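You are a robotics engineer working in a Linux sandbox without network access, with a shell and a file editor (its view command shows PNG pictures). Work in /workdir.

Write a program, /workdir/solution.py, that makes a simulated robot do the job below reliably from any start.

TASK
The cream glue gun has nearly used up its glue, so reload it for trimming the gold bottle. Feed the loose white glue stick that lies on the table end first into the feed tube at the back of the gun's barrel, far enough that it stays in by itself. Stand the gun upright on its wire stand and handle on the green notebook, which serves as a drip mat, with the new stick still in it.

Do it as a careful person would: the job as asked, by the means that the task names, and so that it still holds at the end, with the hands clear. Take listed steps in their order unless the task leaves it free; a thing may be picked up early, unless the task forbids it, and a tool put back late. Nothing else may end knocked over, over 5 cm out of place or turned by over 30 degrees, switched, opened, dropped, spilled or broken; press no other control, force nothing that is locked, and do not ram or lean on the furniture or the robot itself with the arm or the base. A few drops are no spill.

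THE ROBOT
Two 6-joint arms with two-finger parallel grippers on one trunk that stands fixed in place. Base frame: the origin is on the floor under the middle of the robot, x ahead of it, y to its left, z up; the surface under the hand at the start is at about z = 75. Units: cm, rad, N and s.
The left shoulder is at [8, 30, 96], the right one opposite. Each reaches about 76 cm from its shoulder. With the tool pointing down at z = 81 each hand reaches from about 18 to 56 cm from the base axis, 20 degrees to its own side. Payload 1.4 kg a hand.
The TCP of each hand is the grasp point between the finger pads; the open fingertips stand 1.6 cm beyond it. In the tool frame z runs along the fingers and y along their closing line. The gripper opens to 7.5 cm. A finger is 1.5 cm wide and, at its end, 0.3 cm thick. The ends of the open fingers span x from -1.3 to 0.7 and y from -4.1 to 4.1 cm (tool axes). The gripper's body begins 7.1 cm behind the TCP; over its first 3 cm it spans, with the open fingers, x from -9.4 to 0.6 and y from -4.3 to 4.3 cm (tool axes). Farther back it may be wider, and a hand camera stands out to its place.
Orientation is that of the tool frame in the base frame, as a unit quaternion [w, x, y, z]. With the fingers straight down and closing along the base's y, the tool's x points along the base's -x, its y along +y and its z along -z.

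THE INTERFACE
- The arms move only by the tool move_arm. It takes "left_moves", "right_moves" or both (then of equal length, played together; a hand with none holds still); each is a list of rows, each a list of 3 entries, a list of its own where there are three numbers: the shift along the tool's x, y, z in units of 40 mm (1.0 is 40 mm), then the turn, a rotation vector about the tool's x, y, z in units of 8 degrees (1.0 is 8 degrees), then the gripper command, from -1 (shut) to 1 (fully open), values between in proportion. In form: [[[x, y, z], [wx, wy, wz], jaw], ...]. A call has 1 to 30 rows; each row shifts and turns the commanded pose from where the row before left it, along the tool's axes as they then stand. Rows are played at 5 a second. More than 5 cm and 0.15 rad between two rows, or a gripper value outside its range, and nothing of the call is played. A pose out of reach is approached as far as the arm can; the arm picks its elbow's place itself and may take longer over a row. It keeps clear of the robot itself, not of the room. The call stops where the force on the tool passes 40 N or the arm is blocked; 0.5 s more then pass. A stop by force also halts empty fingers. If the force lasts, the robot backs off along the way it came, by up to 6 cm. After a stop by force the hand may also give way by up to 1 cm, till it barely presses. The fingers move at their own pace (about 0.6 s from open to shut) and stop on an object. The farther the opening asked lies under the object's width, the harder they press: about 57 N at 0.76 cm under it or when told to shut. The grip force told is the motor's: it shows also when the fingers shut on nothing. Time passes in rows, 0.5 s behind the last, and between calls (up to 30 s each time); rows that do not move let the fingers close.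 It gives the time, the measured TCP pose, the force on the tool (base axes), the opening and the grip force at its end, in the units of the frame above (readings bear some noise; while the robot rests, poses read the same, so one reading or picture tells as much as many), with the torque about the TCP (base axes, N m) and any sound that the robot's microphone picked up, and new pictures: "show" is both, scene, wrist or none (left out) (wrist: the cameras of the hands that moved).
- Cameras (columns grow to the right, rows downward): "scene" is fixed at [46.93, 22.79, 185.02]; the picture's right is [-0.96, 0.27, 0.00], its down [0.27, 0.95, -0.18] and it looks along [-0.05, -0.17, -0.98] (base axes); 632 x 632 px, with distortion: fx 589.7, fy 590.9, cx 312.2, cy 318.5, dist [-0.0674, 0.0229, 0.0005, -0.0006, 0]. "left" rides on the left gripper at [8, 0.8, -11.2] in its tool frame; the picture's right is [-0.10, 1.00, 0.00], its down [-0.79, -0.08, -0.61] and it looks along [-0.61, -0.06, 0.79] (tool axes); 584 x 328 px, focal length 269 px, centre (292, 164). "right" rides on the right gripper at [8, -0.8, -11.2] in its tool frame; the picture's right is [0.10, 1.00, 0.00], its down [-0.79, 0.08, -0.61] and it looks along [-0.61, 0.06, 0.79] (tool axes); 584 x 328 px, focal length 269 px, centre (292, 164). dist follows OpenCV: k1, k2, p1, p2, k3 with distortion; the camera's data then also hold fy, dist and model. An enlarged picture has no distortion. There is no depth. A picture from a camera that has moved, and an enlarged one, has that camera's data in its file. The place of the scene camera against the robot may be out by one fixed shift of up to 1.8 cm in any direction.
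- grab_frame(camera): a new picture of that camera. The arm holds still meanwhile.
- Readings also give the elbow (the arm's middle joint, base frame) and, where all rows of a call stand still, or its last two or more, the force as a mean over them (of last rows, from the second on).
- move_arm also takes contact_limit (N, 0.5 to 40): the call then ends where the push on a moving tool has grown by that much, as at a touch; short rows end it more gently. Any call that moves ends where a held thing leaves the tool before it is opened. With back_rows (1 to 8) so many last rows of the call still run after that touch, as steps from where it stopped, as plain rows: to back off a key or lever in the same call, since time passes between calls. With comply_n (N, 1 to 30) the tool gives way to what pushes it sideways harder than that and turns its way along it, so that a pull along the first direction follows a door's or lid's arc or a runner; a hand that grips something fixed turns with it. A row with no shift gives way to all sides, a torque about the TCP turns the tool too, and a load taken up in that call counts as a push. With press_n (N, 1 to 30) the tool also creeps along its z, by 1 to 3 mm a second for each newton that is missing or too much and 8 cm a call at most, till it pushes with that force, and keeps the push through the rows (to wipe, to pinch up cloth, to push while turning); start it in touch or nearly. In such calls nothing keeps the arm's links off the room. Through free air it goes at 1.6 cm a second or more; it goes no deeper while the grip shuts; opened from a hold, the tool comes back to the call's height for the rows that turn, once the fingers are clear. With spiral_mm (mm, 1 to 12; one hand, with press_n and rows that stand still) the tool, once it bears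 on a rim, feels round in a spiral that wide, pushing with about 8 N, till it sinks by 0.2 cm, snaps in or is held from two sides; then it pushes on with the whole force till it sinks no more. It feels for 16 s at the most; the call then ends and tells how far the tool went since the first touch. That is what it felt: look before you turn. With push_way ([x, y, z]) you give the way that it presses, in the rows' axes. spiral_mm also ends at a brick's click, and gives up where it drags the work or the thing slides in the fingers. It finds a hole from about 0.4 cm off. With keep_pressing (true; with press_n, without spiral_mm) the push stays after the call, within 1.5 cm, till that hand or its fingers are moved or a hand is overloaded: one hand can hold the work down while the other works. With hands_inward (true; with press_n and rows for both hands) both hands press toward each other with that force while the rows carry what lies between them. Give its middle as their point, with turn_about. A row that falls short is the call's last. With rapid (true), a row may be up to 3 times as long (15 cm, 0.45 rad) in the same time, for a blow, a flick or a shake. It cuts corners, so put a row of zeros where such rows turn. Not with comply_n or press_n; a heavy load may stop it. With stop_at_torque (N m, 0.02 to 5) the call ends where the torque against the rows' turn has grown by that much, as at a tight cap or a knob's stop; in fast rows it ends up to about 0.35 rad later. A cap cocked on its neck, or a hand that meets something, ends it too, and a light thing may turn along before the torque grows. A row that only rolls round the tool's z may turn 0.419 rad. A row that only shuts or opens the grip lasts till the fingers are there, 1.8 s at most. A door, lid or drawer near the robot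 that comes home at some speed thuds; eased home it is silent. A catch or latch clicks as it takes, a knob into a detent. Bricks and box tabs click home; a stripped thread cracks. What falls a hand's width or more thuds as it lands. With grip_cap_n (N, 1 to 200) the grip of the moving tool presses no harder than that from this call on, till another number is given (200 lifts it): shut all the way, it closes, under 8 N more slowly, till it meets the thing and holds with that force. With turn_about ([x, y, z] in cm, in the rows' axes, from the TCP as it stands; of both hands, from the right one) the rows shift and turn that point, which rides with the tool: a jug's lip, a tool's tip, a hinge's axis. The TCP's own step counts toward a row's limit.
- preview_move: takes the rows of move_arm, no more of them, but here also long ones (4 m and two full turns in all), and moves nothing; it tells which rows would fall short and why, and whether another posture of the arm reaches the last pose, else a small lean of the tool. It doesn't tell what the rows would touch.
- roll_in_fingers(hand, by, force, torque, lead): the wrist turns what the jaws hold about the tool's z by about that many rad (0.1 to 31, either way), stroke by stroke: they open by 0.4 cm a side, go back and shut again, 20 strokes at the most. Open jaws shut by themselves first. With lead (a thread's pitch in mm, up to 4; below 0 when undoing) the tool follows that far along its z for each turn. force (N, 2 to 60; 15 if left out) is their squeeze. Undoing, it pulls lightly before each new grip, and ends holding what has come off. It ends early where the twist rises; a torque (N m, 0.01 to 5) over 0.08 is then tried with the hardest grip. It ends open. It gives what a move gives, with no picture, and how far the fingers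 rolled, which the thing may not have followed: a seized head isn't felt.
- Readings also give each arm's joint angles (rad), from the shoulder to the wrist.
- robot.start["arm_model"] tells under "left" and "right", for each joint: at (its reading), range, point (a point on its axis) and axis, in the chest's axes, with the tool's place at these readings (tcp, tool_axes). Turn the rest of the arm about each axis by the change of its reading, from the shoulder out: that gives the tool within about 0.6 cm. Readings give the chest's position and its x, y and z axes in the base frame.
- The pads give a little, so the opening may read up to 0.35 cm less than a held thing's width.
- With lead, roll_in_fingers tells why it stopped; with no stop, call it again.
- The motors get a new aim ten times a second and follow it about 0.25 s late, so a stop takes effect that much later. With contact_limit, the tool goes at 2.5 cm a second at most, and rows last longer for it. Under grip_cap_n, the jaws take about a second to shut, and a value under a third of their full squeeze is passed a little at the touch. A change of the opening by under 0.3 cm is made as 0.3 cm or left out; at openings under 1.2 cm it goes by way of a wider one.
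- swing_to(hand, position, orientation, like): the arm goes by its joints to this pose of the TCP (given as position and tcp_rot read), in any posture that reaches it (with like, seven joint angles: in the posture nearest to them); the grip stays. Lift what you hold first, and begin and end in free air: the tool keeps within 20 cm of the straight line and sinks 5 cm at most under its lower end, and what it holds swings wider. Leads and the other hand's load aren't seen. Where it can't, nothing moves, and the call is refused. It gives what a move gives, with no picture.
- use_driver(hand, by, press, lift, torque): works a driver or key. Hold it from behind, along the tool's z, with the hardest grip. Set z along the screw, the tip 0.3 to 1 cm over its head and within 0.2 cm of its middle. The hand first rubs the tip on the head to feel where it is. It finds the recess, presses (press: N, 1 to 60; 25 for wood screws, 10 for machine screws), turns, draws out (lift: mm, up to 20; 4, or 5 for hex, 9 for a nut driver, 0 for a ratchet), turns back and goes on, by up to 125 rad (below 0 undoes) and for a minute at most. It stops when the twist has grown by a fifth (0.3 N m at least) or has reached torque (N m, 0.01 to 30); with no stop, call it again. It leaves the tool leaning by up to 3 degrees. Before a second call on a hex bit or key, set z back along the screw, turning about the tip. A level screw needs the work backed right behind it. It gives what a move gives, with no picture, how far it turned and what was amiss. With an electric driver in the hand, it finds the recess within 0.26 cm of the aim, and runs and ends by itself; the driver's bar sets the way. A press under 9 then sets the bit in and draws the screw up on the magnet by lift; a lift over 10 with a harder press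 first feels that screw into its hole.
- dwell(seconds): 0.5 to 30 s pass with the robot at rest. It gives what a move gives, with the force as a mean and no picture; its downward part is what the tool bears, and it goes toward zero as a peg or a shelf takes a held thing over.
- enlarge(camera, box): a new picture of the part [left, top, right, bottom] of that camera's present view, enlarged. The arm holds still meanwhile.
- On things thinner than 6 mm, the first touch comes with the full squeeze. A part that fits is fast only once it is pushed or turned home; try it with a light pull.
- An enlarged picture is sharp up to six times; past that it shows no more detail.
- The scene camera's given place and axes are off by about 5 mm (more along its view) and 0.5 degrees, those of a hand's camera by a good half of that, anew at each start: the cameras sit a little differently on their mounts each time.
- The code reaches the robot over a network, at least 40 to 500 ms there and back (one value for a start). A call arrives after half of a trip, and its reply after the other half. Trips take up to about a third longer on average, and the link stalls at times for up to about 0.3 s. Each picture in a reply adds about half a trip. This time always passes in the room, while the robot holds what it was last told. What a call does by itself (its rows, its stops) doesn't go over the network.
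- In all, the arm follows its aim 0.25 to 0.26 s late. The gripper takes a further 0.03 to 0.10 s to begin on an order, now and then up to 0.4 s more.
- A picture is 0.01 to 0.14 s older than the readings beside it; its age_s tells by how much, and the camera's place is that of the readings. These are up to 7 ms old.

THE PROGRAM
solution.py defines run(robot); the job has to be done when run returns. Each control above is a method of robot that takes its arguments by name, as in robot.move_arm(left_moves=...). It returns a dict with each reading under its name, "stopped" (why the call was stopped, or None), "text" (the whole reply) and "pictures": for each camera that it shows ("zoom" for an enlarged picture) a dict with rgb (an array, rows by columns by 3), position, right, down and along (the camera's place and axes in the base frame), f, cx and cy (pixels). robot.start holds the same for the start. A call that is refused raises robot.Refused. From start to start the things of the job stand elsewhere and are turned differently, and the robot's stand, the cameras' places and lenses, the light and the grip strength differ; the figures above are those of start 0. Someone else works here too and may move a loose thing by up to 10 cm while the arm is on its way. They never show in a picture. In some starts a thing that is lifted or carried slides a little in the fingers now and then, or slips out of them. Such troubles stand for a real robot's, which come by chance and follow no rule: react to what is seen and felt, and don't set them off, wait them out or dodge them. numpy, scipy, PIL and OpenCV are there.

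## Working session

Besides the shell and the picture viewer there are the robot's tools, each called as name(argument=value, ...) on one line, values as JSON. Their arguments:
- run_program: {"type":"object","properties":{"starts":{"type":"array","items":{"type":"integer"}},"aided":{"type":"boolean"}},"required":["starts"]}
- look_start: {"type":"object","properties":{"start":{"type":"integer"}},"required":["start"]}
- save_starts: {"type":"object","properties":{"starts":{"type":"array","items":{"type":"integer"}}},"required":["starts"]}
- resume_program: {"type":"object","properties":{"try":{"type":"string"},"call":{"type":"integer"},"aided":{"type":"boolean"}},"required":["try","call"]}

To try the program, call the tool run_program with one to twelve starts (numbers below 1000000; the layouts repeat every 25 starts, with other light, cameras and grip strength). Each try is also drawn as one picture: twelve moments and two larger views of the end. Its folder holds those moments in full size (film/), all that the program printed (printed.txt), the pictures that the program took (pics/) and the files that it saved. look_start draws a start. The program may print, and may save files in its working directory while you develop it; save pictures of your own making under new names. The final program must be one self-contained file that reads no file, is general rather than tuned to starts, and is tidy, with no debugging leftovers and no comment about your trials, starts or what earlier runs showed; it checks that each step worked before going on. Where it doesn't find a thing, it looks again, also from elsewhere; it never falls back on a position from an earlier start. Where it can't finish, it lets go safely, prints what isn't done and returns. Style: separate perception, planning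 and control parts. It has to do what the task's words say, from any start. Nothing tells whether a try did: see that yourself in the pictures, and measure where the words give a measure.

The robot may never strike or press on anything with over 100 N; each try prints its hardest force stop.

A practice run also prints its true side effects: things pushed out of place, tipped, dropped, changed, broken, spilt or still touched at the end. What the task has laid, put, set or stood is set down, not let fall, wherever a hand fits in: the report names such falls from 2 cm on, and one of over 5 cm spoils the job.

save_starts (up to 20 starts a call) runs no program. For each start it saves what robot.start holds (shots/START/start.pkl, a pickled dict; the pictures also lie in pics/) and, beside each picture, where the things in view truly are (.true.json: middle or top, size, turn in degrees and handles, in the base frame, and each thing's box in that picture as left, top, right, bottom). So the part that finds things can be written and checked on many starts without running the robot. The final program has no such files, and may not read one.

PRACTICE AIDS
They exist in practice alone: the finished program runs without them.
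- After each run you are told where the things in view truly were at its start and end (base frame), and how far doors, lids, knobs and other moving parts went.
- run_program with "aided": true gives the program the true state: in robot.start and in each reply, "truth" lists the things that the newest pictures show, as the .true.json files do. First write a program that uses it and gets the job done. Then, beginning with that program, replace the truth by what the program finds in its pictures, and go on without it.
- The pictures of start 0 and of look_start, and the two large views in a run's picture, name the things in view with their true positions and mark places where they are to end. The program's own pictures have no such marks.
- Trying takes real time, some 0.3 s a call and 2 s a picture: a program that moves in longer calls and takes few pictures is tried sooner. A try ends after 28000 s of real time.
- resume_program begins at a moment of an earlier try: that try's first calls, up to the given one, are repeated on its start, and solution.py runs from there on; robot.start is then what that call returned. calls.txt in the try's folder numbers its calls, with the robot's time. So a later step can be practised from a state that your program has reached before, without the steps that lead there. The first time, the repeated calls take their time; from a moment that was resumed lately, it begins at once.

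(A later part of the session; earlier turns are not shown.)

```bash
cd /workdir; export OMP_NUM_THREADS=1 OPENBLAS_NUM_THREADS=1; cat dev/final.py; python3 dev/final.py; wc -l solution.py src/*.py; ls bak
```

```text
import glob,re,ast,sys
text=''.join(open(f).read() for f in sorted(glob.glob('/workdir/src/*.py')))
text=''.join(l for l in text.splitlines(True) if not re.match(r'\s*say\(',l)).rstrip()+'\n'
assert 'say(' not in text and 'tdepth' not in text and 'gt()' not in text and 'truth' not in text
tree=ast.parse(text)
loads={n.id for n in ast.walk(tree) if isinstance(n,ast.Name) and isinstance(n.ctx,ast.Load)}
attrs={n.attr for n in ast.walk(tree) if isinstance(n,ast.Attribute) and isinstance(n.ctx,ast.Load)}
for n in ast.walk(tree):
    if isinstance(n,(ast.Import,ast.ImportFrom)):
        for a in n.names:
            if (a.asname or a.name) not in loads: print('unused import',a.name)
    if isinstance(n,(ast.FunctionDef,ast.ClassDef)) and not n.name.startswith('__') and n.name not in loads|attrs: print('unused def',n.name)
    if isinstance(n,ast.Attribute) and isinstance(n.ctx,ast.Store) and n.attr not in attrs: print('unused attr',n.attr,n.lineno)
    if isinstance(n,ast.FunctionDef):
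        ld={m.id for m in ast.walk(n) if isinstance(m,ast.Name) and isinstance(m.ctx,ast.Load)}
        for m in ast.walk(n):
            if isinstance(m,ast.Name) and isinstance(m.ctx,ast.Store) and m.id not in ld and m.id!='_': print('unused local',n.name,m.id)
        for a in n.args.args:
            if a.arg not in ld and a.arg not in('self','cls'): print('unused arg',n.name,a.arg)
for n in tree.body:
    if isinstance(n,ast.Assign):
        for m in ast.walk(n):
            if isinstance(m,ast.Name) and isinstance(m.ctx,ast.Store) and m.id not in loads: print('unused global',m.id)
import builtins
stores={n.id for n in ast.walk(tree) if isinstance(n,ast.Name) and isinstance(n.ctx,ast.Store)}|{n.name for n in ast.walk(tree) if isinstance(n,(ast.FunctionDef,ast.ClassDef,ast.ExceptHandler))}|{n.arg for n in ast.walk(tree) if isinstance(n,ast.arg)}|{a.asname or a.name for n in ast.walk(tree) if isinstance(n,(ast.Import,ast.ImportFrom)) for a in n.names}
print('undefined',loads-stores-set(dir(builtins)))
for i,l in enumerate(text.splitlines(),1):
    if len(l)>120: print('long',i,len(l))
open('/workdir/solution.py','w').write(text); print(len(text.splitlines()),'lines')
undefined set()
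1776 lines
  1776 solution.py
   110 src/a_geometry.py
   144 src/b_shapes.py
   247 src/c_track.py
   183 src/d1_find.py
   144 src/d2_feed.py
    93 src/e_arm.py
   176 src/f_plan.py
   173 src/g_control.py
   529 src/h_job.py
  3575 total
solution_022.py
src_016
src_018
src_021
```

```bash
cd /workdir; cp solution.py bak/solution_029.py; sed -n 1,520p solution.py
```

```text
"""Reload the glue gun and stand it on the notebook.

The left hand holds the standing gun, while the right one picks up the loose stick and feeds it
in under the eyes of two cameras. The left hand then lifts the gun and stands it on the notebook.
Units are cm, rad and N. Parts: geometry, shapes, perception, planning, control, the job.
"""
from contextlib import suppress
from copy import copy
from dataclasses import dataclass
from itertools import product

import cv2
import numpy as np
from scipy import ndimage
from scipy.spatial import ConvexHull
from scipy.spatial.transform import Rotation

TABLE_Z = 75.0
DEG = np.pi / 180
EX, EY, EZ = np.eye(3)


class Trouble(Exception):
    """A step of the job did not work."""


# ======================================================================================
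# Geometry
# ======================================================================================

def unit(v):
    v = np.asarray(v, float)
    return v / np.linalg.norm(v, axis=-1, keepdims=True)


def turn(vector):
    """The rotation matrix of a rotation vector."""
    return cv2.Rodrigues(np.asarray(vector, float))[0]


def turn_vector(matrix):
    return Rotation.from_matrix(matrix).as_rotvec()


def turn_between(a, b):
    """The smallest rotation vector that takes direction a to direction b."""
    axis = np.cross(a, b)
    size = np.linalg.norm(axis)
    return axis / size * np.arctan2(size, a @ b) if size > 1e-9 else np.zeros(3)


def axes_from(z, x):
    """Right-handed axes with this z, and with x as near to the given one as can be."""
    z = unit(z)
    x = unit(x - z * (z @ x))
    return np.column_stack([x, np.cross(z, x), z])


def wrapped(angle, period=2 * np.pi):
    return (angle + period / 2) % period - period / 2


class Pose:
    """A place p and axes R (as columns)."""

    def __init__(self, p, R=np.eye(3)):
        self.p = np.array(p, float)
        self.R = np.array(R, float)

    @classmethod
    def level(cls, x, y, z, yaw):
        return cls([x, y, z], turn(EZ * yaw))

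    def __call__(self, points):
        return np.asarray(points, float) @ self.R.T + self.p

    def __matmul__(self, other):
        return Pose(self(other.p), self.R @ other.R)

    def inverse(self):
        return Pose(-self.R.T @ self.p, self.R.T)

    def shifted(self, shift):
        return Pose(self.p + shift, self.R)

    def turned(self, vector, about=None):
        about = self.p if about is None else about
        rotation = turn(vector)
        return Pose(about + rotation @ (self.p - about), rotation @ self.R)

    def toward(self, other, share):
        return Pose(self.p + share * (other.p - self.p),
                    turn(share * turn_vector(other.R @ self.R.T)) @ self.R)

    def distance(self, other):
        return np.linalg.norm(self.p - other.p)

    def angle(self, other):
        return np.linalg.norm(turn_vector(other.R @ self.R.T))

    @property
    def yaw(self):
        """How far the y axis is turned about the vertical."""
        return np.arctan2(-self.R[0, 1], self.R[1, 1])

    @property
    def tilt(self):
        return np.arccos(np.clip(self.R[2, 2], -1, 1))


# ======================================================================================
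# Shapes of the things of the job
# ======================================================================================

class Part:
    """A convex piece of a thing, all of one colour. One without a colour only hides others."""

    def __init__(self, colour, points):
        hull = ConvexHull(np.vstack(points))
        self.colour = colour
        self.points = hull.points[hull.vertices]
        self.faces = np.unique(hull.equations.round(4), axis=0)

    def hides(self, eye, points, grown=0.0):
        """For each point, whether this part lies on the way from the eye to it."""
        normals, offsets = self.faces[:, :3], self.faces[:, 3] - grown
        height = normals @ eye + offsets
        slope = (points - eye) @ normals.T
        crossing = -height / np.where(np.abs(slope) < 1e-9, 1e-9, slope)
        enters = np.where(slope < -1e-9, crossing, 0.0).max(axis=1)
        leaves = np.where(slope >= -1e-9, crossing, 1.0).min(axis=1)
        return enters < np.minimum(leaves, 1.0)

    def clearance(self, points):
        """A lower bound on the distance of the nearest of these points."""
        return (points @ self.faces[:, :3].T + self.faces[:, 3]).max(axis=1).min()


def ring(centre, axis, radius, count=32):
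    angles = np.arange(count) * 2 * np.pi / count
    return centre + radius * (np.outer(np.cos(angles), EX)
                              + np.outer(np.sin(angles), np.cross(EX, unit(axis))))


def rib(top_y, top_z, low_y, low_z, half_width, squareness):
    """A rounded cross-section of the gun's housing between two points of its profile."""
    angles = np.arange(24) * np.pi / 12
    across, up = (np.sign(v) * np.abs(v) ** squareness for v in (np.cos(angles), np.sin(angles)))
    top, low = np.array([0, top_y, top_z]), np.array([0, low_y, low_z])
    return (top + low) / 2 + np.outer(across, EX * half_width) + np.outer(up, (top - low) / 2)


# The gun's own axes, as it stands: y toward the nozzle, z up, the origin under the tube's mouth.
TUBE = Pose([0.0, 0.0, 11.96], turn(-31 * DEG * EX))      # at the mouth, with y down the bore
MOUTH, BORE = TUBE.p, TUBE.R[:, 1]
BORE_DEPTH = 4.0
NOZZLE = MOUTH + 16.6 * BORE
GUN_HOLD = np.array([0.0, 4.6, 9.0])      # on the barrel, clear of trigger, switch and stand
GUN_ENDS = np.array([[0.0, -9.6, 0.8], MOUTH, NOZZLE])
FEET = np.array([[-2.7, 8.75, 0], [2.7, 8.75, 0], [-1.0, -5.6, 0], [1.0, -5.6, 0]])
COLLAR = Part("black", [ring(MOUTH, BORE, 1.01), ring(MOUTH + 0.48 * BORE, turn(0.17 * EX) @ BORE, 1.05)])
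BARREL = Part("cream", [rib(*section, 0.51) for section in (
    (0.85, 12.5, 0.05, 10.85, 1.07), (2.05, 13.06, 0.45, 9.65, 1.67), (4.8, 11.25, 2.8, 7.95, 1.8),
    (8.0, 9.9, 5.7, 6.2, 1.62), (11.25, 7.9, 8.75, 3.95, 1.5), (12.5, 6.2, 10.4, 2.85, 1.42),
    (12.9, 5.35, 11.8, 3.55, 1.08))])
HANDLE = Part("cream", [rib(*section, 0.42) for section in (
    (-7.95, 2.5, -5.65, 0.15, 1.14), (-7.8, 2.97, -5.15, 0.17, 1.48), (-4.27, 6.6, -2.0, 3.3, 1.53),
    (1.35, 10.9, 3.25, 7.8, 1.5))])
NOZZLE_SLEEVE = Part("black", [ring(MOUTH + 14.65 * BORE, BORE, 0.9), ring(MOUTH + 16.1 * BORE, BORE, 0.45)])
CORD_SLEEVE = Part("black", [ring([0, -7.5, 1.15], [0, 1, 0.2], 0.5), ring([0, -9.6, 0.75], [0, 1, 0.2], 0.36)])
TRIGGER = Part("black", [(x, y, z) for x in (-0.6, 0.6)
                         for y, z in ((-1.2, 3.9), (0, 2.8), (1.5, 2.2), (2.7, 2.15), (3.2, 6.6), (1.5, 6.2))])
STAND_BAR = Part("black", [(x, y, z) for x in (-2.5, 2.5) for y in (8.65, 8.85) for z in (0.02, 0.22)])
GUN = [COLLAR, BARREL, HANDLE, NOZZLE_SLEEVE, CORD_SLEEVE, TRIGGER, STAND_BAR]

# How the gun can rest on level ground, with its middle over the origin.
STANDING = Pose([0, -2.4, 0])
FALLEN = [Pose([6 * side, -2.4, 2.2], turn(0.02 * EX) @ turn(-93 * DEG * side * EY)) for side in (1, -1)]


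def stands(gun):
    return gun.tilt < 45 * DEG


def underside(gun):
    """The height of the gun's lowest point."""
    return min(gun(part.points)[:, 2].min() for part in GUN)


def at_rest(gun, ground):
    """The gun as it would settle on ground of this height."""
    posture = max([STANDING, *FALLEN], key=lambda pose: pose.R[2] @ gun.R[2])
    return Pose.level(*(gun @ posture.inverse()).p[:2], ground, gun.yaw) @ posture


# The stick's own axes: y along it, toward the end that goes in first.
STICK_HALF, STICK_RADIUS = 5.0, 0.55
STICK_TIP = EY * STICK_HALF
STICK = [Part("white", [ring(end * STICK_TIP, EY, STICK_RADIUS) for end in (-1, 1)])]

# The gun as it shows whether or not a stick stands out of its tube.
ANY_GUN = GUN + [Part(None, [ring(MOUTH - out * BORE, BORE, STICK_RADIUS) for out in (0, 6.5)])]

# The notebook's own axes: y along it, the origin in the middle of its cover.
BOOK_HALF = np.array([7.3, 10.5])
BOOK_HEIGHT = 1.3
BOOK = [Part("green", [(x * BOOK_HALF[0], y * BOOK_HALF[1], z) for x in (-1, 1) for y in (-1, 1) for z in (-0.1, 0)])]


def gripper_points(opening):
    """Points on the fingers and the body of a gripper, in the tool's axes."""
    half = opening / 2
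    edges = [np.linspace([tip, side * (half + 0.4), 1.6], [root, side * (half + 2.2), -7.0], 7)
             for side in (-1, 1) for tip, root in ((0.7, 0.0), (-1.3, -7.5))]
    body = [(x, y, z) for x in np.linspace(-9.4, 0.6, 6) for y in np.linspace(-4.5, 4.5, 5) for z in (-7.1, -10, -13)]
    return np.vstack([*edges, body])


CAMERA_POINTS = np.array([(x, y, z) for x in (3, 6, 10) for y in (-2.5, 0, 2.5) for z in (-13, -10)])
WRIST_POINTS = np.array([(x, y, -21) for x in (-10, 0) for y in (-3.5, 3.5)])


@dataclass
class GunGrip:
    """A way to hold the gun, in the gun's axes."""

    tool: Pose
    width: float            # of what the fingers shut on
    opening: float          # of the fingers as they come and go
    way_in: np.ndarray      # points to where the hand comes from
    way_out: np.ndarray     # takes the open fingers off the gun
    most_swing: float       # how far askew the hand may come; the gun turns by that as it is gripped

    @property
    def hand(self):
        return Part(None, [self.tool(gripper_points(self.width)), self.tool(WRIST_POINTS)])


# From over the nozzle of the standing gun, with a finger on either side of the barrel.
TOP_GRIP = GunGrip(Pose(GUN_HOLD, axes_from([0, -np.sin(65 * DEG), -np.cos(65 * DEG)], EY)), 3.45, 7.5,
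                   np.array([0, 1, 0.25]), np.array([0, 2.7, 9.3]), 30 * DEG)

# The bare stretches of barrel and handle, with y toward their free ends, and how thick they are.
BARE_BARREL = TUBE @ Pose([0, 9.6, 0.2]), 4.8
BARE_HANDLE = Pose([0, -4.5, 3.5], turn(-135 * DEG * EX)), 3.9


def side_grip(gun, stretch, lean, roll):
    """Across a stretch of the fallen gun from above, leaning toward its free end and rolled round it."""
    (middle, width), side = stretch, np.sign(gun.R[2, 0])
    tool = middle @ Pose(0.6 * side * EX, turn(-side * roll * EY) @ turn(side * lean * EZ) @ axes_from(-side * EX, EY))
    return GunGrip(tool, width, width + 2, -tool.R[:, 2], -7 * tool.R[:, 2], 8 * DEG)


# ======================================================================================
# Perception: pictures, colours, and fitting a shape's outline
# ======================================================================================

class Picture:
    """A camera picture with the place and lens that took it."""

    def __init__(self, data):
        self.rgb = np.asarray(data["rgb"])
        axes = np.column_stack([data["right"], data["down"], data["along"]])
        self.pose = Pose(data["position"], Rotation.from_matrix(axes).as_matrix())
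        self.focal = np.array([data["f"], data.get("fy") or data["f"]], float)
        self.centre = np.array([data["cx"], data["cy"]], float) - 0.5
        self.dist = np.array(data["dist"], float) if data.get("dist") is not None else None
        self.size = np.array(self.rgb.shape[1::-1])

    def moved(self, motion):
        """The same picture, as if taken from a place moved by this much."""
        twin = copy(self)
        twin.pose = motion @ self.pose
        return twin

    def project(self, points):
        local = (np.asarray(points, float) - self.pose.p) @ self.pose.R
        depth = np.maximum(local[..., 2], 0.5)
        x, y = local[..., 0] / depth, local[..., 1] / depth
        if self.dist is not None:
            k1, k2, p1, p2, k3 = self.dist
            r2 = np.minimum(x * x + y * y, 2.0)
            gain = 1 + r2 * (k1 + r2 * (k2 + r2 * k3))
            x, y = (x * gain + 2 * p1 * x * y + p2 * (r2 + 2 * x * x),
                    y * gain + p1 * (r2 + 2 * y * y) + 2 * p2 * x * y)
        return np.stack([x, y], axis=-1) * self.focal + self.centre

    def scale(self, points):
        """Pixels to the cm at these points."""
        return self.focal[0] / np.maximum((points - self.pose.p) @ self.pose.R[:, 2], 0.5)

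    def shows(self, pixels, border=2):
        return ((pixels >= border) & (pixels <= self.size - 1 - border)).all(axis=-1)


def sample(image, pixels, outside=None):
    """The image's values at these pixels; beyond its border the nearest ones, or `outside`."""
    flat = np.asarray(pixels, np.float32).reshape(-1, 2)
    count, width = len(flat), 1024
    grid = np.zeros((count // width + 1, width, 2), np.float32)
    grid.reshape(-1, 2)[:count] = np.clip(flat, -9, 9999)
    mode = cv2.BORDER_REPLICATE if outside is None else cv2.BORDER_CONSTANT
    values = cv2.remap(image, grid, None, cv2.INTER_LINEAR, borderMode=mode, borderValue=outside or 0)
    return values.reshape(-1, *image.shape[2:])[:count].reshape(*pixels.shape[:-1], *image.shape[2:])


def ramp(value, low, high):
    return np.clip((value - low) / (high - low), 0, 1)


def tones(rgb):
    """Log brightness, green against red, and blue against red."""
    logs = np.log(np.asarray(rgb, np.float32) + 12)
    return np.stack([logs.mean(axis=-1), logs[..., 1] - logs[..., 0], logs[..., 2] - logs[..., 0]], axis=-1)


def greenness(tone):
    return ramp(np.minimum(tone[..., 1], tone[..., 1] - tone[..., 2]), 0.1, 0.22)


def outline(parts, pose, picture, spacing):
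    """Points on the visible outline of each part: own place, outward normal in the picture, part."""
    eye = pose.inverse()(picture.pose.p)
    places, normals, owners = [], [], []
    for index, part in enumerate(parts):
        world = pose(part.points)
        if part.colour is None or ((world - picture.pose.p) @ picture.pose.R[:, 2]).min() < 1.0:
            continue
        pixels = picture.project(world)
        first = cv2.convexHull(pixels.astype(np.float32), returnPoints=False)[:, 0]
        second = np.roll(first, -1)
        sides = pixels[second] - pixels[first]
        lengths = np.linalg.norm(sides, axis=1) / picture.scale(world[first]) + 1e-9
        ends = np.cumsum(lengths)
        step = spacing * (0.5 if part.colour in ("black", "white") else 1.0)
        marks = np.arange(step / 2, ends[-1], step)
        side = np.searchsorted(ends, marks)
        share = (1 - (ends[side] - marks) / lengths[side])[:, None]
        place = part.points[first[side]] * (1 - share) + part.points[second[side]] * share
        normal = unit(sides[side][:, ::-1] * [1, -1])
        normal *= np.sign(np.sum(normal * (pixels[first[side]] - pixels.mean(axis=0)), axis=1))[:, None]
        keep = picture.shows(picture.project(pose(place)))
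        for other in parts:
            if other is not part and keep.any():
                alike = other.colour == part.colour
                probe = place[keep] + unit(place[keep] - eye) * (30.0 if alike else -0.4)
                keep[keep] = ~other.hides(eye, probe, 0.1 if alike else 0.0)
        places.append(place[keep])
        normals.append(normal[keep])
        owners.append(np.full(keep.sum(), index))
    if not places:
        return np.zeros((0, 3)), np.zeros((0, 2)), np.zeros(0, int)
    return np.vstack(places), np.vstack(normals), np.concatenate(owners)


def edge_likeness(colours, far_in, inner, outer, far_out):
    """How much four tones in a row look like the rim of a part of this colour."""
    near, far = outer - inner, far_out - far_in
    rise, fall = np.minimum(near, far), -np.maximum(near, far)
    black_rim = ramp(rise[..., 0], 0.05, 0.6) * ramp(inner[..., 0], np.log(125), np.log(85))
    on_wood = ramp(fall[..., 1], 0.02, 0.2)
    on_green = greenness(outer) * (1 - greenness(inner))
    on_cream = 0.9 * ramp(fall[..., 2], 0.01, 0.08) * (colours == "white")
    on_lighter = 0.9 * ramp(rise[..., 0], 0.02, 0.2) * ramp(rise[..., 1], 0.3, 0.2)
    on_darker = 0.6 * ramp(fall[..., 0], 0.05, 0.5)
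    pale_rim = np.max([on_wood, on_green, on_cream, on_lighter, on_darker], axis=0)
    pale_rim = pale_rim * ramp(inner[..., 0], np.log(55), np.log(80)) * (1 - greenness(far_in))
    green_rim = greenness(inner) * (1 - greenness(outer))
    return np.select([colours == "black", colours == "green"], [black_rim, green_rim], pale_rim)


class Outline:
    """A shape's expected outline in one picture."""

    def __init__(self, parts, pose, picture, spacing):
        self.picture = picture
        self.places, self.normals, self.owners = outline(parts, pose, picture, spacing)
        self.pixels = picture.project(pose(self.places))
        self.scale = picture.scale(pose(self.places))
        self.colours = np.array([part.colour for part in parts])[self.owners, None]
        self.across = (self.normals * self.scale[:, None])[:, None]


def steps_along(directions, reaches, step):
    """A grid of shifts along these directions, each as far as its reach to either side."""
    marks = [np.arange(-round(reach / step), round(reach / step) + 1) * step for reach in reaches]
    return np.stack(np.meshgrid(*marks), axis=-1).reshape(-1, len(marks)) @ np.array(directions)


def slide_outline(parts, pose, picture, shifts, step):
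    """The pose shifted by that one of `shifts` (`step` cm apart) at which the outline meets most edges."""
    rim = Outline(parts, pose, picture, max(2 * step, 0.3))
    if len(rim.places) < 8:
        return pose
    scale = np.median(rim.scale)
    image = tones(cv2.GaussianBlur(picture.rgb.astype(np.float32), (0, 0), max(0.7, 0.5 * step * scale)))
    spots = picture.project(pose(rim.places)[:, None] + shifts)
    gap = max(step, 1.5 / scale)
    likeness = edge_likeness(rim.colours, *(sample(image, spots + k * gap * rim.across) for k in (-1.5, -1, 1, 1.5)))
    far = np.sum(shifts ** 2, axis=1)
    score = (likeness * picture.shows(spots)).mean(axis=0) * (1 - 0.2 * far / far.max())
    return pose.shifted(shifts[score.argmax()])


class EdgeProbes(Outline):
    """Short lines across a shape's expected outline, with how much each spot looks like its edge."""

    STEPS = 20

    def __init__(self, parts, pose, picture, reach, spacing=0.3):
        super().__init__(parts, pose, picture, spacing)
        self.offsets = np.linspace(-reach, reach, 2 * self.STEPS + 1)
        self.strength = np.zeros((len(self.places), len(self.offsets)))
        if len(self.places):
            self._measure(reach / self.STEPS, spacing)

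    def _measure(self, step, spacing):
        typical = np.median(self.scale)
        blur = max(0.7, 0.6 * step * typical)
        image = cv2.GaussianBlur(self.picture.rgb.astype(np.float32), (0, 0), blur)
        along = self.across[..., ::-1] * [1, -1]
        spots = self.pixels[:, None] + self.offsets[None, :, None] * self.across
        gap = 1.6 * np.hypot(blur, 0.8) / typical

        def colour_at(shift):
            return np.mean([sample(image, spots + shift * gap * self.across + k * spacing * along)
                            for k in (-0.15, 0.0, 0.15)], axis=0)

        likeness = edge_likeness(self.colours, *(tones(colour_at(shift)) for shift in (-2.2, -1, 1, 2.2)))
        steepness = np.linalg.norm(colour_at(1 / 3) - colour_at(-1 / 3), axis=-1)
        span = 2 * int(1.5 * gap / step) + 1
        crest = (steepness / (ndimage.maximum_filter1d(steepness, max(span, 3), axis=1) + 1e-6)) ** 3
        self.strength = likeness * crest * self.picture.shows(spots)

    def expected(self, pose):
        """Where on each line the outline lies for this pose (cm, outward)."""
        moved = self.picture.project(pose(self.places)) - self.pixels
        return np.sum(moved * self.normals, axis=-1) / self.scale

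    def pull(self, pose, window):
        """For each line: where the edge nearest to the outline lies, and how sure that is."""
        nearness = np.exp(-0.5 * ((self.offsets - self.expected(pose)[:, None]) / window) ** 2)
        weighted = self.strength * nearness
        best = self.offsets[weighted.argmax(axis=1)]
        step = self.offsets[1] - self.offsets[0]
        width = np.maximum(2.5 * step, 3.0 / self.scale)[:, None]
        mass = self.strength ** 2 * (np.abs(self.offsets - best[:, None]) <= width) + 1e-12
        return (mass * self.offsets).sum(axis=1) / mass.sum(axis=1), weighted.max(axis=1)


@dataclass
class Fit:
    pose: Pose
    support: list       # for each picture: how well each outline point lies on an edge
    owners: list        # for each picture: the part that each outline point belongs to

    def quality(self, picture=0, part=None):
        chosen = self.support[picture] if part is None else self.support[picture][self.owners[picture] == part]
        return float(chosen.sum() / max(len(chosen), 8))

    def evidence(self):
        """Grows with the length of outline that is borne out, so a pose gains nothing by being hidden."""
        return float(np.sum(self.support[0] - 0.25))


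def fit_outline(parts, pose, pictures, freedom, reaches, about=(0, 0, 0), prior=None):
    """Move a shape until its outline lies on the edges in the pictures.

    `freedom` tells how far it may be from `prior` (from its first pose if there is none): shifts
    along its own axes, then turns round them about the point `about`. `reaches` are the widths
    of the search, round by round.
    """
    about = np.asarray(about, float)
    prior = prior or pose
    stiffness = np.diag(1 / np.maximum(freedom, 1e-5) ** 2)

    def nudged(base, twist):
        return base @ Pose(twist[:3]).turned(twist[3:], about + twist[:3])

    for reach in reaches:
        probes = [EdgeProbes(parts, pose, picture, reach) for picture in pictures]
        for window in np.array([0.6, 0.45, 0.35, 0.25, 0.25]) * reach:
            away = prior.inverse() @ pose
            matrix = stiffness.copy()
            vector = -stiffness @ np.concatenate([away(about) - about, turn_vector(away.R)])
            for probe in probes:
                if not len(probe.places):
                    continue
                now = probe.expected(pose)
                slopes = np.column_stack([(probe.expected(nudged(pose, 1e-4 * e)) - now) / 1e-4
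                                          for e in np.eye(6)])
                found, sure = probe.pull(pose, window)
                weights = (sure / (0.03 + window)) ** 2
                matrix += slopes.T @ (slopes * weights[:, None])
                vector += slopes.T @ (weights * (found - now))
            pose = nudged(pose, np.linalg.solve(matrix, vector))
    support = [probe.pull(pose, 0.3 * reaches[-1])[1] if len(probe.places) else np.zeros(0) for probe in probes]
    return Fit(pose, support, [probe.owners for probe in probes])


# ======================================================================================
# Perception: finding the things of the job
# ======================================================================================

WORK_AREA = np.array([[24.0, -60.0], [88.0, 62.0]])


class Colours:
    """How much each pixel looks like wood, something pale, something dark, or the green cover."""

    def __init__(self, picture):
        tone = tones(cv2.GaussianBlur(picture.rgb.astype(np.float32), (0, 0), 0.7))
        brown = (tone[..., 1] < -0.2) & (tone[..., 2] < tone[..., 1] - 0.12)
        off = tone - np.median(tone[brown] if brown.mean() > 0.02 else tone.reshape(-1, 3), axis=0)
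        self.green = greenness(tone)
        self.wood = ramp(off[..., 1], 0.25, 0.15) * brown
        self.dark = ramp(off[..., 0], -0.1, -0.45)
        self.pale = (ramp(off[..., 1], 0.1, 0.25) * ramp(off[..., 2], 0.25, 0.45) * ramp(off[..., 0], -0.1, 0.15)
                     * (1 - self.green))
```

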